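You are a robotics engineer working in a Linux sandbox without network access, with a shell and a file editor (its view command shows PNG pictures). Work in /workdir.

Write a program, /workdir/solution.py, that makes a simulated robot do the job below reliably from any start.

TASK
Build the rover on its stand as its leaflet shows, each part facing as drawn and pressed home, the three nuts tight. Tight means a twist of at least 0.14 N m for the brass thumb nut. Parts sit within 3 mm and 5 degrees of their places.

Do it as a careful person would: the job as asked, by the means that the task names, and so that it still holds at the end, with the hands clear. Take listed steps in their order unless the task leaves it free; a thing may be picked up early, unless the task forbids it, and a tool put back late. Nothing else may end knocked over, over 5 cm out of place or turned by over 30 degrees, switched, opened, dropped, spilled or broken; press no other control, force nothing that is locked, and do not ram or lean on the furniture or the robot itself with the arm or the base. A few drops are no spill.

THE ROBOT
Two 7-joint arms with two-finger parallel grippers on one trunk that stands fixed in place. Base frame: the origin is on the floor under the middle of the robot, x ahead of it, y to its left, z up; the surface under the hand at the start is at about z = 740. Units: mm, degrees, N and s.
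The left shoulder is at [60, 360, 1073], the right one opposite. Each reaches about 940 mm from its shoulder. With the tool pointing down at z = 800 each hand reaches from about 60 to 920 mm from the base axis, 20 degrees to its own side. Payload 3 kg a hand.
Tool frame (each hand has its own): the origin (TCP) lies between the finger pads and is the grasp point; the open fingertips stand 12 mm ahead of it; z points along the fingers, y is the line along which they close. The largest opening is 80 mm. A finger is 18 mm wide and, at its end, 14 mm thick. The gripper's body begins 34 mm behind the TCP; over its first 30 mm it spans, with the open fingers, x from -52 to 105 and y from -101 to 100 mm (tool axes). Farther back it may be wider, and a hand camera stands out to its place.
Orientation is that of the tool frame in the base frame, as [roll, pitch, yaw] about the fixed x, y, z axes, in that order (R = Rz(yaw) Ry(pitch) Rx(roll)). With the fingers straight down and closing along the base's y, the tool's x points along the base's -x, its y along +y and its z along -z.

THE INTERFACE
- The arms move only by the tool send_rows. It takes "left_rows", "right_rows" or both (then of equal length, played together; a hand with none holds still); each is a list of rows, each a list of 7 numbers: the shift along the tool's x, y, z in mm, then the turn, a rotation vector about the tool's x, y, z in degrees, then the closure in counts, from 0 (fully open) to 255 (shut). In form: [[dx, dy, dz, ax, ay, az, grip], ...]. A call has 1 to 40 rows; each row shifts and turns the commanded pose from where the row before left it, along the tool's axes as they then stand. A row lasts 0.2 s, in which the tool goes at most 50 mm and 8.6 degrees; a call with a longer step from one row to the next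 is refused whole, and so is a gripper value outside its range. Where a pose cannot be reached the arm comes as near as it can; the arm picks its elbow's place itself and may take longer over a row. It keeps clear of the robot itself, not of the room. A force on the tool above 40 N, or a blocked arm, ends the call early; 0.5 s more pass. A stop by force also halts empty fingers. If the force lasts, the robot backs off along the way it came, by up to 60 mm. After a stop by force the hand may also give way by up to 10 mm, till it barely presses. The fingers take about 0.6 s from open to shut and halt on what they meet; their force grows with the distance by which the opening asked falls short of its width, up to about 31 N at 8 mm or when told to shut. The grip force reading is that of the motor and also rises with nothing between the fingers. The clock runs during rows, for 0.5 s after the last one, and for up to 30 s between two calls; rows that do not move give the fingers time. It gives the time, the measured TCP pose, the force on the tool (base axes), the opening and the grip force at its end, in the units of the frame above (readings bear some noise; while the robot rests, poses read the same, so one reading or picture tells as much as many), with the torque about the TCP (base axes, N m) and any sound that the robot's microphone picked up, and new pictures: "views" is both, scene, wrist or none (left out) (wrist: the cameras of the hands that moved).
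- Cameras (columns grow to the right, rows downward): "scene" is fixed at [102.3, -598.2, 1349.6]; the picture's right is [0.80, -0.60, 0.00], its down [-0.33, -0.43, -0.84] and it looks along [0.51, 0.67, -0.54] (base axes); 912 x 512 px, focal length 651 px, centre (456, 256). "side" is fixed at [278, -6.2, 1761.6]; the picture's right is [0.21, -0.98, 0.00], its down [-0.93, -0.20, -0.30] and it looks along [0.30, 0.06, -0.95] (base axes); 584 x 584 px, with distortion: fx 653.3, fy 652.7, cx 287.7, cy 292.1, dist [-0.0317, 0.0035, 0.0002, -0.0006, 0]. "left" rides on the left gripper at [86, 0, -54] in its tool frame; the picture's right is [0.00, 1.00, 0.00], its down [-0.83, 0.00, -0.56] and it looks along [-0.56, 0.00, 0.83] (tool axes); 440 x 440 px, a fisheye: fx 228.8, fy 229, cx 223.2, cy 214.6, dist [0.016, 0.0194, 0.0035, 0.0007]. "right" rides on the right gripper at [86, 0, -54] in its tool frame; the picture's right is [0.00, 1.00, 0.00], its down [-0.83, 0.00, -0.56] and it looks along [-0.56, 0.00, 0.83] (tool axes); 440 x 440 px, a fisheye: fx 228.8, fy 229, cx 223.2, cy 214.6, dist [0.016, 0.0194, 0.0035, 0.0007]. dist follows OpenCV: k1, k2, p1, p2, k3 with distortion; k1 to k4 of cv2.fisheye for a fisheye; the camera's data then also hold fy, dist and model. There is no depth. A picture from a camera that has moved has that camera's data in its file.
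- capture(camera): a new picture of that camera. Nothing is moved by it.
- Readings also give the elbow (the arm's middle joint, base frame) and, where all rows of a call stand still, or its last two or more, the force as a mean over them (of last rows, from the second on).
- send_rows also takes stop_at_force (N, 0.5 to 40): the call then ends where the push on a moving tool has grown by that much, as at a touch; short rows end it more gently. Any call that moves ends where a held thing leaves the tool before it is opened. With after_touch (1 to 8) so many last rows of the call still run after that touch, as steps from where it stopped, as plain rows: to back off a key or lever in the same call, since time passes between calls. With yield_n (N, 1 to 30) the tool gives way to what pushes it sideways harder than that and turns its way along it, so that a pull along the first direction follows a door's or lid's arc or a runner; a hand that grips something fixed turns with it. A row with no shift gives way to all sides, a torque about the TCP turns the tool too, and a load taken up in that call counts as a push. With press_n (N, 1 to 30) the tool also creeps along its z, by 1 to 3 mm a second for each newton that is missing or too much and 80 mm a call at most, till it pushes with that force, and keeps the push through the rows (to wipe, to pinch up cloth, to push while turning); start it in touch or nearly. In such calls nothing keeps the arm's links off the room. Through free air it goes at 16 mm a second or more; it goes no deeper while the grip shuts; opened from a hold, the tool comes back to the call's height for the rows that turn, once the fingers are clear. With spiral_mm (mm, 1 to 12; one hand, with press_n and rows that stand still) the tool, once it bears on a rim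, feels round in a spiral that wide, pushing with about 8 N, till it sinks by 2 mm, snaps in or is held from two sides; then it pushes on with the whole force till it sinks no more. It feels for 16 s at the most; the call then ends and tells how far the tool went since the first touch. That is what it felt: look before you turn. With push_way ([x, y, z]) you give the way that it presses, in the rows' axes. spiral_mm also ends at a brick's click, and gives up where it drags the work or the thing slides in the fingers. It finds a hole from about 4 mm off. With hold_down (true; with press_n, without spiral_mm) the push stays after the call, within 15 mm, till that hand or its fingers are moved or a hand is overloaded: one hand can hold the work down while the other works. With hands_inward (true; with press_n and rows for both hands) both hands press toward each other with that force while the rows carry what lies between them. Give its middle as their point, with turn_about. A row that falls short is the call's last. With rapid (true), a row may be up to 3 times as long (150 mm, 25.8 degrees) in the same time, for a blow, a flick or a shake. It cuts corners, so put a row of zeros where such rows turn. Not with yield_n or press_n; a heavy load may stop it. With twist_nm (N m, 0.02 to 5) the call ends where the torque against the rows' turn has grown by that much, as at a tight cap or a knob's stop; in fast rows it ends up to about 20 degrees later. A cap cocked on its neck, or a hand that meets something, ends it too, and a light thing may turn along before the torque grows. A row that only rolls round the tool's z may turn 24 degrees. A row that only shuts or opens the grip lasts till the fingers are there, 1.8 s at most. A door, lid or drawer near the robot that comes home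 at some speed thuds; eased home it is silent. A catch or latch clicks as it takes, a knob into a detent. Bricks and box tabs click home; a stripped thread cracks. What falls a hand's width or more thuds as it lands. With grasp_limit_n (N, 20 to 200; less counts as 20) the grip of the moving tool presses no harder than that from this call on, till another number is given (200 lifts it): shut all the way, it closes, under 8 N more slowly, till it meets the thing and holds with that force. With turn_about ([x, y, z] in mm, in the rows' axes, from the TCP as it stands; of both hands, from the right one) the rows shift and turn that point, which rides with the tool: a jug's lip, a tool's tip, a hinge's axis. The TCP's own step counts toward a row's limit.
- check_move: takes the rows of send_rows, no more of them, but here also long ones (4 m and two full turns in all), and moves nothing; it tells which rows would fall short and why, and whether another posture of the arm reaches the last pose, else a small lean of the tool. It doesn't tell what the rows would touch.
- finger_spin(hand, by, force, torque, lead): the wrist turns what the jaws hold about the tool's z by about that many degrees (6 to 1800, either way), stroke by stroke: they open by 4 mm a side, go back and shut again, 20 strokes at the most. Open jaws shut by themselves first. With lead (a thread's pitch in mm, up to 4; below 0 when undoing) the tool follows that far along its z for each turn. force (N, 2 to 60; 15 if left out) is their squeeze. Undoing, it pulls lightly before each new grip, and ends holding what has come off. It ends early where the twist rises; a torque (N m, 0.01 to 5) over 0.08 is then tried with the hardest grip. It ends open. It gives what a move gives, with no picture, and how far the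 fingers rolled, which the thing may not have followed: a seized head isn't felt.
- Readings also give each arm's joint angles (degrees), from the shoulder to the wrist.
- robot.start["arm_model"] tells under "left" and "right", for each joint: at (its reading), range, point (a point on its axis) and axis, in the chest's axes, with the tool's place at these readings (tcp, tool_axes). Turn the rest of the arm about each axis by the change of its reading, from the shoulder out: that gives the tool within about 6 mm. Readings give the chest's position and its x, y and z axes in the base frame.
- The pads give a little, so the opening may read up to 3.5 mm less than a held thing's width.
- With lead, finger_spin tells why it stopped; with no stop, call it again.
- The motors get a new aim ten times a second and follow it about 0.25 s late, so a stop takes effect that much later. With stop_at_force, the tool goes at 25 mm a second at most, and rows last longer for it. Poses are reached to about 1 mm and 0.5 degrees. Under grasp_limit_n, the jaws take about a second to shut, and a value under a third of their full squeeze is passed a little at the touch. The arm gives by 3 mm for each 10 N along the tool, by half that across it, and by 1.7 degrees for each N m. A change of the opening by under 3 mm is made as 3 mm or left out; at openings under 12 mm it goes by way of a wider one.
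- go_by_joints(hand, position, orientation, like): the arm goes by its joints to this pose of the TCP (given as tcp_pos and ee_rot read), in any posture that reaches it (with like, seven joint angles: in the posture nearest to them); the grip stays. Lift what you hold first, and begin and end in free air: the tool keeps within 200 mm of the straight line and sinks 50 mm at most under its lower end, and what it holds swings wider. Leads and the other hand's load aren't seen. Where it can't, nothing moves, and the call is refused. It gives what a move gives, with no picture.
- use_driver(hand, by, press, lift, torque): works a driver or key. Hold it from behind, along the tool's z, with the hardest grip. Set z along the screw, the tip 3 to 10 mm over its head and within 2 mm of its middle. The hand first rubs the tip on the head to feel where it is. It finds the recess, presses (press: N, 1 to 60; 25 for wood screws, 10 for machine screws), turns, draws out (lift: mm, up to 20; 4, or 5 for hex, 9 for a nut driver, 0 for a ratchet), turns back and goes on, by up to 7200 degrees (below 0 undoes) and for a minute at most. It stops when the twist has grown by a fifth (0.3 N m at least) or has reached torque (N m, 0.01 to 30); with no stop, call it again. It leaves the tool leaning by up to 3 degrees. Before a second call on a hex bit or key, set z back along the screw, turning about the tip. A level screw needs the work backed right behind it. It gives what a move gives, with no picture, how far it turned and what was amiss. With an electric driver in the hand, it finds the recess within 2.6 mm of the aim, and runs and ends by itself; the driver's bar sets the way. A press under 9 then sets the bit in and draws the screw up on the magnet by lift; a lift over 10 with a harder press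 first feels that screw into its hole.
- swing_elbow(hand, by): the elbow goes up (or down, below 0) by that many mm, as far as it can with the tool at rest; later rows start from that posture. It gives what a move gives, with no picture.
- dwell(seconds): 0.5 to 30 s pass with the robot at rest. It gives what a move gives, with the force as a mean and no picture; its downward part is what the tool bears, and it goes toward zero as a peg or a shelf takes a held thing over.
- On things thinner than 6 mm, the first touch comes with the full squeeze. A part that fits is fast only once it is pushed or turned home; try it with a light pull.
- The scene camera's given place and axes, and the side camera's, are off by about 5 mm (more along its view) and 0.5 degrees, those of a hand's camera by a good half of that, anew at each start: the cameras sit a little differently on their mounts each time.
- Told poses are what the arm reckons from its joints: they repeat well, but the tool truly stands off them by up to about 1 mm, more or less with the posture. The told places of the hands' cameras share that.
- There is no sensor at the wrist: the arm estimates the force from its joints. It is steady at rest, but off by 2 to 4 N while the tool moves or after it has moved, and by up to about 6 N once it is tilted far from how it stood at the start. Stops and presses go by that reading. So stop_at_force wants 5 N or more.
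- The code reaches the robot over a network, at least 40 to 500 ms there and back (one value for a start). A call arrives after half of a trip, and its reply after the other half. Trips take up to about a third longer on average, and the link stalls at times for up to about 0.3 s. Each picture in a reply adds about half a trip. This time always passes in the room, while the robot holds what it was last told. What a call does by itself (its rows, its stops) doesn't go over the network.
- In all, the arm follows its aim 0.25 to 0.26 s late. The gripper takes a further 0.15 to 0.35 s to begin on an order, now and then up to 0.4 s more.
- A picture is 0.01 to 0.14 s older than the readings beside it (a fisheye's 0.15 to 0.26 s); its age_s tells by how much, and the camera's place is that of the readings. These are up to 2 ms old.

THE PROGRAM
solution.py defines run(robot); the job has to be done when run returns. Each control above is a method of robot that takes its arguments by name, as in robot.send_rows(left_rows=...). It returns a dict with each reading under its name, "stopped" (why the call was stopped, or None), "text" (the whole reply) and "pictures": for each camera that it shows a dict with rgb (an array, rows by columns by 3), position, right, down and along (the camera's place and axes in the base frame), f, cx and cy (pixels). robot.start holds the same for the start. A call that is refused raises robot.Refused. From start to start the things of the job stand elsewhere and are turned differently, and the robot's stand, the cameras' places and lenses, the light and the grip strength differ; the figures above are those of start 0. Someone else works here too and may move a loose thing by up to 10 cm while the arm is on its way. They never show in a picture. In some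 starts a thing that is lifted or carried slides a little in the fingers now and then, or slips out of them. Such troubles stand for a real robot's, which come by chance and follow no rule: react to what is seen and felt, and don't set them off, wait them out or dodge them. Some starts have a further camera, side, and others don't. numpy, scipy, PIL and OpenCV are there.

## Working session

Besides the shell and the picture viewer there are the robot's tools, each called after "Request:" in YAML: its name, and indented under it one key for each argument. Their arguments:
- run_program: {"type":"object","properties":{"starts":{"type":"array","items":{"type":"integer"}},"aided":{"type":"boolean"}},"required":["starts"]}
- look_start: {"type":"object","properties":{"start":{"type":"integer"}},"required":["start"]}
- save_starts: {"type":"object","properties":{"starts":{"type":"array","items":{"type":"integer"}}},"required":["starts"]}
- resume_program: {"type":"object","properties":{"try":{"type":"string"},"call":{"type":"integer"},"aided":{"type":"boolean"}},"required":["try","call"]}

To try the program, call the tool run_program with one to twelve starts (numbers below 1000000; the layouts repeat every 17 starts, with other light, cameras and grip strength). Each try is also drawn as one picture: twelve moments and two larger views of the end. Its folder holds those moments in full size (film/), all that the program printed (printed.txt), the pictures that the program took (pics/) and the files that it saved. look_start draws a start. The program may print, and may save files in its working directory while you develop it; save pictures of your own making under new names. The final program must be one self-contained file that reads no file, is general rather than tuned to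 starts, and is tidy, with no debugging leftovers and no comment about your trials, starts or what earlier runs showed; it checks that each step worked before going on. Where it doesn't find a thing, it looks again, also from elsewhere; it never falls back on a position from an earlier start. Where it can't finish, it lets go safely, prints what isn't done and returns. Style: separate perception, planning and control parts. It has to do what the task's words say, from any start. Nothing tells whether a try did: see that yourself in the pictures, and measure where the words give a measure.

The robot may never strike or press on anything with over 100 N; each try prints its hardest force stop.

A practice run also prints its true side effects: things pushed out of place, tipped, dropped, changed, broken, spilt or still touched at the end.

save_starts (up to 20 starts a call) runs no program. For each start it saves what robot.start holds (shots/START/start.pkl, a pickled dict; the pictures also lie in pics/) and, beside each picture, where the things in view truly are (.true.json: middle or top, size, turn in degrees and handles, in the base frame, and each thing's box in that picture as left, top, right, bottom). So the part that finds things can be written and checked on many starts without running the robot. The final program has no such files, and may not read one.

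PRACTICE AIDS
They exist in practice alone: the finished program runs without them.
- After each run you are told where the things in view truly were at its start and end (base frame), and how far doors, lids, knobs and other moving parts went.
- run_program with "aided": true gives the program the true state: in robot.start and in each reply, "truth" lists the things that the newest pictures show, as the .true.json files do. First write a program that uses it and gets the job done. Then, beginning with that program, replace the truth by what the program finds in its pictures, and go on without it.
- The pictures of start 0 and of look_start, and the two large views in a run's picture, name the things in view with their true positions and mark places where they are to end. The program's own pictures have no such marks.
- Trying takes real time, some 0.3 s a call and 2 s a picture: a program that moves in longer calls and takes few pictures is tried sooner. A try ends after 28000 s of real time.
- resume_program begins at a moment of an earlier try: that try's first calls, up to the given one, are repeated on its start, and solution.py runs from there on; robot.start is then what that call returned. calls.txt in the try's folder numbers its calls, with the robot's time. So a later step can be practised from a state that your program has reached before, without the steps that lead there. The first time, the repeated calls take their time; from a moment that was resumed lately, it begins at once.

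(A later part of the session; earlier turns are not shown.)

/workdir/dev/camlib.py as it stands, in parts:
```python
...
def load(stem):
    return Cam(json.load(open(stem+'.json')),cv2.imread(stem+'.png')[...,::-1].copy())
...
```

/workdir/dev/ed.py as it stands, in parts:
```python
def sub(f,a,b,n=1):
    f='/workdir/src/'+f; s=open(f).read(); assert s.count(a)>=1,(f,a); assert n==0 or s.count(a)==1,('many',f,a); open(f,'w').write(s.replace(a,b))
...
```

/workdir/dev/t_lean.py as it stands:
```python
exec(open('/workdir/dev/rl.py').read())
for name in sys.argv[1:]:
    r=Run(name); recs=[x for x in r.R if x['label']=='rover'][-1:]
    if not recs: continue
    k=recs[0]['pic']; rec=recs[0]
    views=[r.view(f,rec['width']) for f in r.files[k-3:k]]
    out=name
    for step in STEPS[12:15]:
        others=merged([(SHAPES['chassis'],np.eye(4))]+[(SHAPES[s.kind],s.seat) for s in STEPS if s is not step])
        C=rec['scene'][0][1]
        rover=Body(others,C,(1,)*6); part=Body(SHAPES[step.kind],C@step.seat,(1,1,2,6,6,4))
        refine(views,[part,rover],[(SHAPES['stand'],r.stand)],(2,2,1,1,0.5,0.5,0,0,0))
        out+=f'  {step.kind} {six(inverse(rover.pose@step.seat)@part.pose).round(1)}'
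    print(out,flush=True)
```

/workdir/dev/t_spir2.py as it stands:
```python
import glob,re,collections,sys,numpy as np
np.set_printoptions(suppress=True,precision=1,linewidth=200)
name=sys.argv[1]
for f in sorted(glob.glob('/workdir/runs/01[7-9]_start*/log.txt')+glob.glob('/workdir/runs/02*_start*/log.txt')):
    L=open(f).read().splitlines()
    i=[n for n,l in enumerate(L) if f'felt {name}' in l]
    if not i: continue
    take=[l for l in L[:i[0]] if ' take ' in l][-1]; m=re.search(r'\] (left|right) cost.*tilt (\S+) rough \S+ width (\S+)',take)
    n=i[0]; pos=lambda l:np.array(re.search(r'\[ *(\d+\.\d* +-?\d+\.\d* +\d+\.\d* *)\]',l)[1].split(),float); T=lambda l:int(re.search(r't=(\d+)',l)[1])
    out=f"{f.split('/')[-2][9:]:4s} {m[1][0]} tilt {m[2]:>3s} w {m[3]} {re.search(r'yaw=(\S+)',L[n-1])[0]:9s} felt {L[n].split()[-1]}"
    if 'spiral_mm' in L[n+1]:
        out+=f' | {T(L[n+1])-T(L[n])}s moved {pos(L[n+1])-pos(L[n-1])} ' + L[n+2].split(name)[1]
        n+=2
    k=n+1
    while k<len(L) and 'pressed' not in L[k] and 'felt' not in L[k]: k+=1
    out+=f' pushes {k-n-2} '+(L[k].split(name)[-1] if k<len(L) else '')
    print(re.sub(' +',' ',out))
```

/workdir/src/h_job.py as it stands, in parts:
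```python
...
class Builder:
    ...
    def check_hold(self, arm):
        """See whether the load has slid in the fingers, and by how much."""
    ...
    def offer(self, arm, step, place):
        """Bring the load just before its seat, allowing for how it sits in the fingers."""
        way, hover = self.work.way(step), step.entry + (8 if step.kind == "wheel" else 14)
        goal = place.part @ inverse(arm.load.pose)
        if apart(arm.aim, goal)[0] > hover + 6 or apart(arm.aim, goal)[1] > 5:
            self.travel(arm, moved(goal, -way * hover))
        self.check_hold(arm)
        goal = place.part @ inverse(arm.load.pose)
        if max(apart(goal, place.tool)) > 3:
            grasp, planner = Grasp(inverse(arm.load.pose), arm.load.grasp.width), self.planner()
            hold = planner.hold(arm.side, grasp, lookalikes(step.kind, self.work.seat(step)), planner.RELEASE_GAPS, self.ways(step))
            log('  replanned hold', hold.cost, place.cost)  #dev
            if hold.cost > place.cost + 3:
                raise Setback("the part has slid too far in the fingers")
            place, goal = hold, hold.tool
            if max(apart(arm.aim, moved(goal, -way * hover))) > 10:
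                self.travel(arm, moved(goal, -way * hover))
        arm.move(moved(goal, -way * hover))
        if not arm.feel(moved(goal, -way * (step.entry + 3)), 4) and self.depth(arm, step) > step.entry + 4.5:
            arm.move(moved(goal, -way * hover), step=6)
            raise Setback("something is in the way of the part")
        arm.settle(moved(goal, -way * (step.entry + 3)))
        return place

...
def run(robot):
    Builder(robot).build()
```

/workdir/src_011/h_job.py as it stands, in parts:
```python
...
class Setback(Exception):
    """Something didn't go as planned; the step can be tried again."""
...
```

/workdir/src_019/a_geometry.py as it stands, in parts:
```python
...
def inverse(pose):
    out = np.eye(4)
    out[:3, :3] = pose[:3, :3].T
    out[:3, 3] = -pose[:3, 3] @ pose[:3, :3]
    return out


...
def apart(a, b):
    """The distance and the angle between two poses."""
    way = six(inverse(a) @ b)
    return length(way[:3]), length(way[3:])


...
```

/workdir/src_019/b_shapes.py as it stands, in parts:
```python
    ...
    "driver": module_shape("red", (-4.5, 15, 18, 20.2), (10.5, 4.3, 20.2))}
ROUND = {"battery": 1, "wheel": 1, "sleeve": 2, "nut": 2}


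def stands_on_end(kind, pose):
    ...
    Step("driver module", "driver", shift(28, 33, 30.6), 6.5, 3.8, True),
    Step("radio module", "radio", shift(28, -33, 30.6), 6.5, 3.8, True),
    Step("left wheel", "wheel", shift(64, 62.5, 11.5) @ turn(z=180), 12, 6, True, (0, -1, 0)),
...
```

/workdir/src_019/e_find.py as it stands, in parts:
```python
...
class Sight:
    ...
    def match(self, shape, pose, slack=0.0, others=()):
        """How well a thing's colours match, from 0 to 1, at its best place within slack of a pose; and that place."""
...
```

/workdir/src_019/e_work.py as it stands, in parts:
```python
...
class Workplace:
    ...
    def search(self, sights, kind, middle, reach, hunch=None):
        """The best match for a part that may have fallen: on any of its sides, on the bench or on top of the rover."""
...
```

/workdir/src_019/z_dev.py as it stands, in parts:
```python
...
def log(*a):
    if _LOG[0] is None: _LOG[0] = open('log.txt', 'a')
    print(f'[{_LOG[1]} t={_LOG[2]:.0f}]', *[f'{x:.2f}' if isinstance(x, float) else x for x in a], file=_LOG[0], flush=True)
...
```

```bash
cd /workdir && (python3 dev/t_lean.py $(ls runs | grep -E '^01[79]_') > /tmp/lean_a.txt 2>&1 &) ; time python3 dev/t_lean.py $(ls runs | grep -E '^018_' ) > /tmp/lean_b.txt 2>&1; sleep 60; python3 - <<'EOF'
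import subprocess,re
T={}
for l in open('/tmp/lean_a.txt').read().splitlines()+open('/tmp/lean_b.txt').read().splitlines():
    m=re.match(r'\d+_start(\d+).*radio (\[.*\])',l)
    if m: T[m[1]]=re.sub(' +',' ',m[2])
for l in subprocess.run(['python3','dev/t_spir2.py','radio module'],capture_output=True,text=True).stdout.splitlines():
    s=l.split()[0]
    if s in T: print(T[s].ljust(36),l.replace('lateral','').replace('moved','')[:125])
EOF
```

```text
[-0.2 0.3 0.4 -0.3 -0.3 0.8]         167 r tilt 0 w 33.7 yaw=-90 felt 5.99 | 9s  [-1.2 -0.7 -6.5] -0.51  [-1.3 -0.3 -0.5] True pushes 1 -0.51 True
[-0.3 0.2 1.6 3. 1.3 0.7]            168 r tilt 0 w 21.8 yaw=-180 felt 7.60 | 10s  [-4.2 1.4 -1.1] 6.51  [-4.1 1.5 6.5] False pushes 10 8.63
[-0. 0. 0.7 0.2 -1.1 -0.1]           169 l tilt 0 w 33.7 yaw=90 felt 6.29 | 10s  [ 0.9 0.3 -2.2] 4.09  [ 1. -0.3 4.1] False pushes 2 -0.21 True
[-0.1 0.3 0.2 -0.1 0.8 0.1]          170 r tilt 0 w 33.7 yaw=-90 felt 4.21 | 5s  [ 0.9 0.3 -0.6] 3.61  [1.4 1.6 3.6] False pushes 2 -0.39 True
[-0.4 -0. 0.3 -0.4 1.2 -0.3]         171 l tilt 0 w 21.8 yaw=-0 felt 6.41 | 6s  [-2.1 -1.1 -6.8] -0.28  [-1.9 -0.5 -0.3] True pushes 1 -0.29 True
[-0.5 0.5 0.4 -1.2 -1.7 0.4]         172 r tilt -18 w 33.7 yaw=-90 felt 5.79 | 10s  [-0.7 1. -2.3] 3.51  [-0.7 1.9 3.5] False pushes 2 -0.29 True
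[-0.6 -0.1 1.7 0.7 1. 0.4]           173 r tilt 0 w 21.8 yaw=0 felt 6.81 | 7s  [-2.3 -0.3 -6.5] 0.36  [-2.3 -0.5 0.4] True pushes 1 0.34 True
[-0.5 0.1 1. 0.9 -0.3 1.4]           174 r tilt 6 w 33.7 yaw=-90 felt 6.50 | 7s  [-1.5 -0.4 -2.6] 3.88  [-1.6 0.5 3.9] False pushes 2 0.08 True
[-0.2 0.3 0.9 0.9 2. -0.3]           176 r tilt 0 w 33.7 yaw=-90 felt 6.71 | 11s  [-0.8 1.9 -6.9] -0.19  [-0.3 2.3 -0.2] True pushes 1 -0.19 True
[-0.3 0.4 0.3 1.6 -0.8 0.2]          182 r tilt -6 w 33.7 yaw=-90 felt 6.58 | 6s  [-1.3 0. -2.7] 3.90  [-0.6 -0.1 3.9] False pushes 2 0.10 True
[-0.2 0.1 0.9 0.7 -0.2 1.6]          189 r tilt -18 w 33.7 yaw=-90 felt 6.20 | 11s  [-0.2 -0.6 -6.1] 0.14  [ 0.2 -0.7 0.1] True pushes 1 0.14 True
[-0.5 0.3 1.1 0.8 0.1 0.8]           177 r tilt 0 w 33.7 yaw=-90 felt 4.89 | 9s  [-0.7 0.2 -4.8] 0.08  [-0.3 0.6 0.1] True pushes 1 0.08 True
[ 0. 0. 1.1 0.5 -0.2 1.1]            178 r tilt 0 w 21.8 yaw=-0 felt 6.91 | 9s  [-0.6 -0.6 -2.8] 4.08  [-0.7 0.3 4.1] False pushes 2 0.10 True
[-0.4 0.4 1.3 1.5 -0.5 1.7]          180 r tilt 6 w 33.7 yaw=-90 felt 4.59 | 7s  [-0.3 -1.2 0.2] 4.78  [ 0.3 -0.4 4.8] False pushes 3 -0.12 True
[-0.3 -0.2 1.5 -0.4 0.3 1. ]         183 r tilt 0 w 21.8 yaw=180 felt 6.58 | 7s  [ 0.3 -0.3 -6.6] 0.09  [ 0.6 -0. 0.1] True pushes 1 0.08 True
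[-0.3 0. -0. -0.3 0.2 0.5]           184 r tilt 0 w 33.7 yaw=-90 felt 6.39 | 13s  [ 0.2 1.1 -2.4] 3.99  [-0.4 2.4 4. ] False pushes 2 -0.01 True
[-0.3 0.3 0.3 0.7 0.4 -1.6]          185 r tilt 0 w 21.8 yaw=-180 felt 5.28 | 18s  [-0.1 -0.4 -1.5] 3.77  [0.7 0. 3.8] False pushes 2 -0.14 True
[-0. 0.1 1.8 1.3 -1.2 0.8]           186 l tilt 0 w 33.7 yaw=90 felt 4.99 | 8s  [-1.1 -0.3 -0.6] 4.39  [-0.8 -0.8 4.4] False pushes 2 0.19 True
[-0.3 0.2 1.1 0.4 -3.5 0.3]          187 r tilt 0 w 33.7 yaw=-90 felt 6.97 | 9s  [-1.4 -1.5 -4. ] 2.96  [-1.7 -1.2 3. ] False pushes 2 -0.24 True
[-0.3 0.2 1.4 -0.1 0.3 0.2]          188 l tilt 0 w 21.8 yaw=-0 felt 4.97 | 7s  [ 0.5 -1.1 -1.3] 3.76  [ 0.5 -0.8 3.8] False pushes 2 -0.15 True
[-0.6 0.2 1.3 0.2 -2.3 0.2]          196 r tilt -24 w 33.7 yaw=-90 felt 6.51 | 4s  [-1.6 -0.5 -1.9] 4.62  [-1.8 0. 4.6] False pushes 3 -0.08 True
[-0.6 0.3 1.7 1.9 0.3 0.3]           190 r tilt 0 w 21.8 yaw=-0 felt 6.68 | 4s  [-0.9 -0.6 -2.7] 3.91  [-0.6 0. 3.9] False pushes 2 0.32 True
[-0.1 0.3 0.9 0.6 0.4 0.9]           191 r tilt 6 w 33.7 yaw=-90 felt 6.30 | 13s  [-0.2 0.2 -6.7] -0.40  [ 0.1 1.2 -0.4] True pushes 1 -0.40 True
[-0.4 0.2 1.1 0.7 -0.2 0.4]          192 r tilt -18 w 33.7 yaw=-90 felt 8.70 | 3s  [-0.2 -0.5 -8.1] 0.64  [ 0.3 -0.5 0.6] True pushes 1 0.54 True
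[-0.4 0.2 0.7 0.5 0.1 1.1]           193 r tilt 0 w 33.7 yaw=-90 felt 4.92 | 8s  [-0.6 1.4 -0.6] 4.32  [-0.2 1.4 4.3] False pushes 2 0.12 True
[ 0.1 -0.2 0.2 -1.3 -2.7 -0.1]       194 r tilt 0 w 33.7 yaw=-90 felt 8.66 | 9s  [-1.3 -0.7 -7.7] 0.94  [-1.3 -0.9 0.9] True pushes 1 0.94 True
[-0.3 0.2 0.9 1.2 0.9 0.8]           195 r tilt 0 w 21.8 yaw=-0 felt 6.59 | 11s  [-0.6 -0.4 -6.5] 0.19  [-1.1 -0.3 0.2] True pushes 1 0.17 True
[-0.5 0.2 0.7 -0. 0.1 0.1]           197 r tilt 6 w 33.7 yaw=-90 felt 6.30 | 6s  [-0.4 0.8 -6.8] -0.50  [-0.6 1.3 -0.5] True pushes 1 -0.50 True
real	2m5.703s
user	2m3.414s
sys	0m0.649s
```

```bash
cd /workdir && tail -5 /tmp/lean_a.txt; python3 - <<'EOF'
import glob,re,collections,numpy as np
n=collections.Counter(); out=collections.defaultdict(list)
for f in sorted(glob.glob('runs/01[6-9]_start*/log.txt')):
    kind=None; tries=0
    for l in open(f):
        m=re.search(r'\] take (.*?) \[',l)
        if m: kind=m[1]; tries=0
        m=re.search(r'slide \[(.*?)\] score (\S+)',l)
        if m:
            v=np.array(m[1].split(),float); n[kind]+=1
            if np.abs(v).max()>0: out[kind].append(f"{f.split('start')[1][:3]}{'*' if tries else ''}:{v[0]:.0f},{v[1]:.0f},{v[2]:.0f}")
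            tries+=1
for k in n: print(k,n[k],len(out[k]),' '.join(out[k]))
EOF
```

```text
019_start198  sensor [-0.8  0.7  1.5  1.3  0.8 -0. ]  driver [-0.2 -0.1  2.  -0.2  1.1 -0.3]  radio [-0.4 -0.1  1.4 -5.8  0.4 -0.2]
019_start199  sensor [-0.6  0.2  1.4  0.7  0.5  0.5]  driver [-0.5 -0.2  0.5  0.2  1.4 -0.3]  radio [-0.3  0.3  0.4  1.1 -0.8  0.5]
019_start200  sensor [-0.9  0.9  0.8  1.6  0.9  0.2]  driver [ 0.  -0.3  1.6  0.2  0.3 -0.2]  radio [-0.3 -0.2  1.1 -3.5 -0.   0.5]
019_start201  sensor [-1.1  1.   1.5  1.7  2.2 -0.2]  driver [-0.3 -0.2  1.3  0.2  1.2 -0. ]  radio [-0.7  0.2  0.8  0.3  0.5 -0.1]
019_start202  sensor [-0.5  0.2  1.9  0.2  0.9  0.3]  driver [-0.4 -0.1  1.5  0.1  0.6  0.5]  radio [-0.4  0.5  0.7  0.5  1.1  0. ]
battery 96 5 169:-0,1,0 172:0,2,0 175:1,1,0 191:0,3,-2 200:0,2,-2
bumper 48 6 172:1,1,2 179:-0,1,2 184:-0,-0,2 185:-0,-0,2 188:-0,-0,2 201:-0,-0,2
yellow motor 48 4 162:0,2,-2 180:0,0,0 196:0,0,0 202:0,3,-3
blue motor 48 2 162:0,1,-3 199:0,2,-3
sleeve 142 4 168:-0,1,-2 176:0,2,-2 193:0,2,-2 200:-0,1,0
deck 46 3 167:0,6,-2 169:-0,5,0 194:1,4,3
nut 171 29 179:1,1,-2 179*:1,0,3 179*:2,0,8 179:-0,-0,-3 179*:1,-2,2 179*:1,-2,3 179:-0,-0,-3 179*:1,-2,2 179*:1,-2,2 179*:2,-2,4 179*:0,-1,9 179*:0,-1,3 179:0,-0,-3 179*:2,-1,0 179*:0,-1,3 179:1,-1,-2 179*:1,-1,3 179*:0,-1,6 179*:0,-1,3 179*:1,-1,6 179:0,-0,-3 179*:1,-2,2 179*:-0,-0,2 179:0,-0,-3 179*:0,-1,3 182:-0,-1,-2 184:-1,-6,-3 191:-0,2,2 202:-0,2,2
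sensor 44 4 159:1,2,-2 168:1,3,2 184:-0,4,3 185:0,0,3
driver 44 6 168:1,1,2 184:-0,1,-3 185:-0,1,2 191:-0,3,-2 193:1,1,-2 194:-1,0,-3
radio 51 5 156:0,2,3 168*:0,-1,0 194:1,3,-3 198:0,0,-2 198*:-0,3,-8
wheel 88 3 176:0,2,3 194:1,3,4 199:1,1,-2
```

```bash
cd /workdir && grep -vE '^\[[0-9]+ t=[0-9]+\]    \. |pic ' runs/018_start179/log.txt | awk '/===== deck/{f=1} /===== sensor/{f=0} f' | grep -vE 'twist|search|hunch' | cut -c1-170 | head -90
```

```text
grep: runs/018_start179/log.txt: No such file or directory
```

```bash
cd /workdir && ls -d runs/*start179; f=$(ls -d runs/*start179 | tail -1); cat $f/printed.txt | head -40; grep -vE '^\[[0-9]+ t=[0-9]+\]    \. |pic ' $f/log.txt | awk '/===== deck/{f=1} /===== sensor/{f=0} f' | grep -vE 'twist|search|hunch' | cut -c1-150 | head -40
```

```text
runs/017_start179
setback [64] front battery the part slipped out of the fingers
setback [117] rear battery the fingers didn't close on the part
setback [172] rear battery something is in the way of the hand
setback [183] rear battery the fingers didn't close on the part
setback [205] rear battery the fingers didn't close on the part
setback [227] rear battery something is in the way of the hand
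setback [249] rear battery the fingers didn't close on the part
setback [271] rear battery something is in the way of the hand
setback [293] rear battery the fingers didn't close on the part
setback [320] rear battery the fingers didn't close on the part
setback [669] deck the part slipped out of the fingers
setback [706] deck something is in the way of the hand
setback [710] deck the part has moved
setback [750] deck the part isn't seen in its place
setback [828] rear nut the part isn't where it was
setback [856] rear nut the part slipped out of the fingers
setback [1300] left nut the part doesn't go in
setback [1447] left nut the part doesn't go in
setback [1595] left nut the part doesn't go in
setback [1821] left nut the part doesn't go in
setback [1963] left nut the part doesn't go in
setback [2112] left nut the part doesn't go in
setback [2255] left nut the part doesn't go in
setback [2258]  the part slipped out of the fingers
setback [2358] left nut the part has moved
setback [2432] left nut the part slipped out of the fingers
setback [2498] left nut the part doesn't go in
setback [2603] left nut the part slipped out of the fingers
setback [2733] left nut the part doesn't go in
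setback [2881] left nut the part doesn't go in
setback [3035] left nut the part doesn't go in
Not done: left nut, right nut, sensor, driver module, radio module, left wheel, right wheel (the part doesn't go in).
[622 t=1122] ===== deck
[625 t=1131] take deck [825.3 315.7 740. ] left cost 2.6 tilt 0 rough False width 20.0 pick 0.1 open 36 place 0.2 [690.  54.   0.   5.] [ 665.   49.  
[630 t=1138] confirm deck 0.89 [-0.2  0.8 -0.1]
[634 t=1144] confirm deck 0.69 [-0.9 -0.1  0.1]
[655 t=1182] discover deck 0.97 [798.2 251.1 743.7] up [0.0, -0.0, 1.0] yaw 45.16 fallen False
[655 t=1182] take deck [799.3 252.2 740.1] left cost 1.5 tilt 12 rough False width 20.0 pick 0.2 open 36 place 0.2 [ 644.   38.   16. -113.] [ 679.   
[659 t=1197] confirm deck 0.81 [-0.2 -0.6  0.1]
[663 t=1203] confirm deck 0.68 [-0.8  0.4  0.1]
[669 t=1212] SETBACK the part slipped out of the fingers
[697 t=1272] discover deck 0.69 [778.9 141.9 743.7] up [-0.0, 0.0, 1.0] yaw 13.79 fallen False
[697 t=1272] take deck [780.5 142.3 740.1] left cost 2.7 tilt -6 rough False width 20.0 pick 1.1 open 36 place 0.7 [652.  40.   5.  35.] [697.  55.   
[700 t=1294] confirm deck 0.66 [ 3.4  1.  -1.5]
[706 t=1304] confirm wheel 0.83 [2.2 1.  0.1]
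[706 t=1304] confirm driver 0.97 [0.4 1.9 0.8]
[706 t=1304] SETBACK something is in the way of the hand
[706 t=1304] take deck [783.5 144.1 740.1] left cost 3.1 tilt -6 rough False width 20.0 pick 0.1 open 36 place 2.4 [662.  45.   7. -67.] [707.  62.   
[710 t=1310] confirm deck 0.69 [-4.2 -6.3  3. ]
[710 t=1310] SETBACK the part has moved
[710 t=1310] take deck [780.7 137.  740.1] left cost 3.1 tilt -6 rough False width 20.0 pick 0.1 open 36 place 2.4 [661.  44.   7. -63.] [707.  62.   
[714 t=1315] confirm deck 0.69 [ 0.6  0.4 -0.5]
[718 t=1321] confirm deck 0.55 [ 0.6 -2.7 -0.2]
[727 t=1332]   slide [0. 0. 0.] score 0.5962613 width 19.60 19.60
[733 t=1342]   felt deck 6.62
[734 t=1360]   spiral deck 1.44 lateral [-2.8  2.6  1.5] False
[738 t=1365] seat deck 0.58 [-1.7  3.2 -1.4] rover [-0.3 -1.4  0.2 -0.   0.  -0. ]
[742 t=1370] seat deck 0.55 [ 0.5  3.8 -1.1] rover [-0.4 -1.   0.  -0.   0.  -0. ]
[746 t=1376] seat deck 0.57 [-0.8  4.3 -2. ] rover [-0.3 -1.   0.1 -0.   0.  -0. ]
[750 t=1384] seat deck 0.47 [-0.5  3.4 -1.1] rover [-0.6 -0.6  0.  -0.   0.   0.1]
[750 t=1384] SETBACK the part isn't seen in its place
[761 t=1401] rover shift [-0.6 -0.1  0.2 -2.7  0.2  0.8]
[761 t=1401] reseat deck 1.22
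[778 t=1429] rover shift [-0.2 -0.1  0.8 -3.5 -0.8  0.8]
[778 t=1429] reseat deck 1.22
[797 t=1461] rover shift [-0.6 -0.3 -1.4 -3.1  1.2  0.7]
[797 t=1461] reseat deck 1.22
[813 t=1489] rover shift [-0.5 -0.2  1.3 -2.5 -0.6  0.6]
[813 t=1489] reseat deck 1.22
[820 t=1502] seat deck 0.57 [1.  2.7 0.9] rover [-0.7 -0.5 -0.   0.   0.1  0.1]
[824 t=1506] seat deck 0.60 [-0.3  2.3 -1.2] rover [-0.4 -0.7  0.  -0.   0.   0. ]
[824 t=1506] DONE deck True
```

```bash
cd /workdir && cp -r src src_019b 2>/dev/null; python3 - <<'EOF'
exec(open('dev/ed.py').read())
sub('h_job.py','''        self.check_hold(arm)
        goal = place.part @ inverse(arm.load.pose)
''','''        self.check_hold(arm)
        distance, angle = apart(arm.load.pose, arm.load.pose_as_taken)
        if step.kind in MODULES and (distance > 2.5 or angle > 4):
            raise Setback("the part is no longer held firmly enough to go in straight")
        goal = place.part @ inverse(arm.load.pose)
''')
sub('b_shapes.py','''ROUND = {"battery": 1, "wheel": 1, "sleeve": 2, "nut": 2}
''','''ROUND = {"battery": 1, "wheel": 1, "sleeve": 2, "nut": 2}
MODULES = "sensor", "driver", "radio"
''')
EOF
rm -rf src_019b; python3 dev/build.py dev; cp -r src src_020
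```

```text
2408 lines
```

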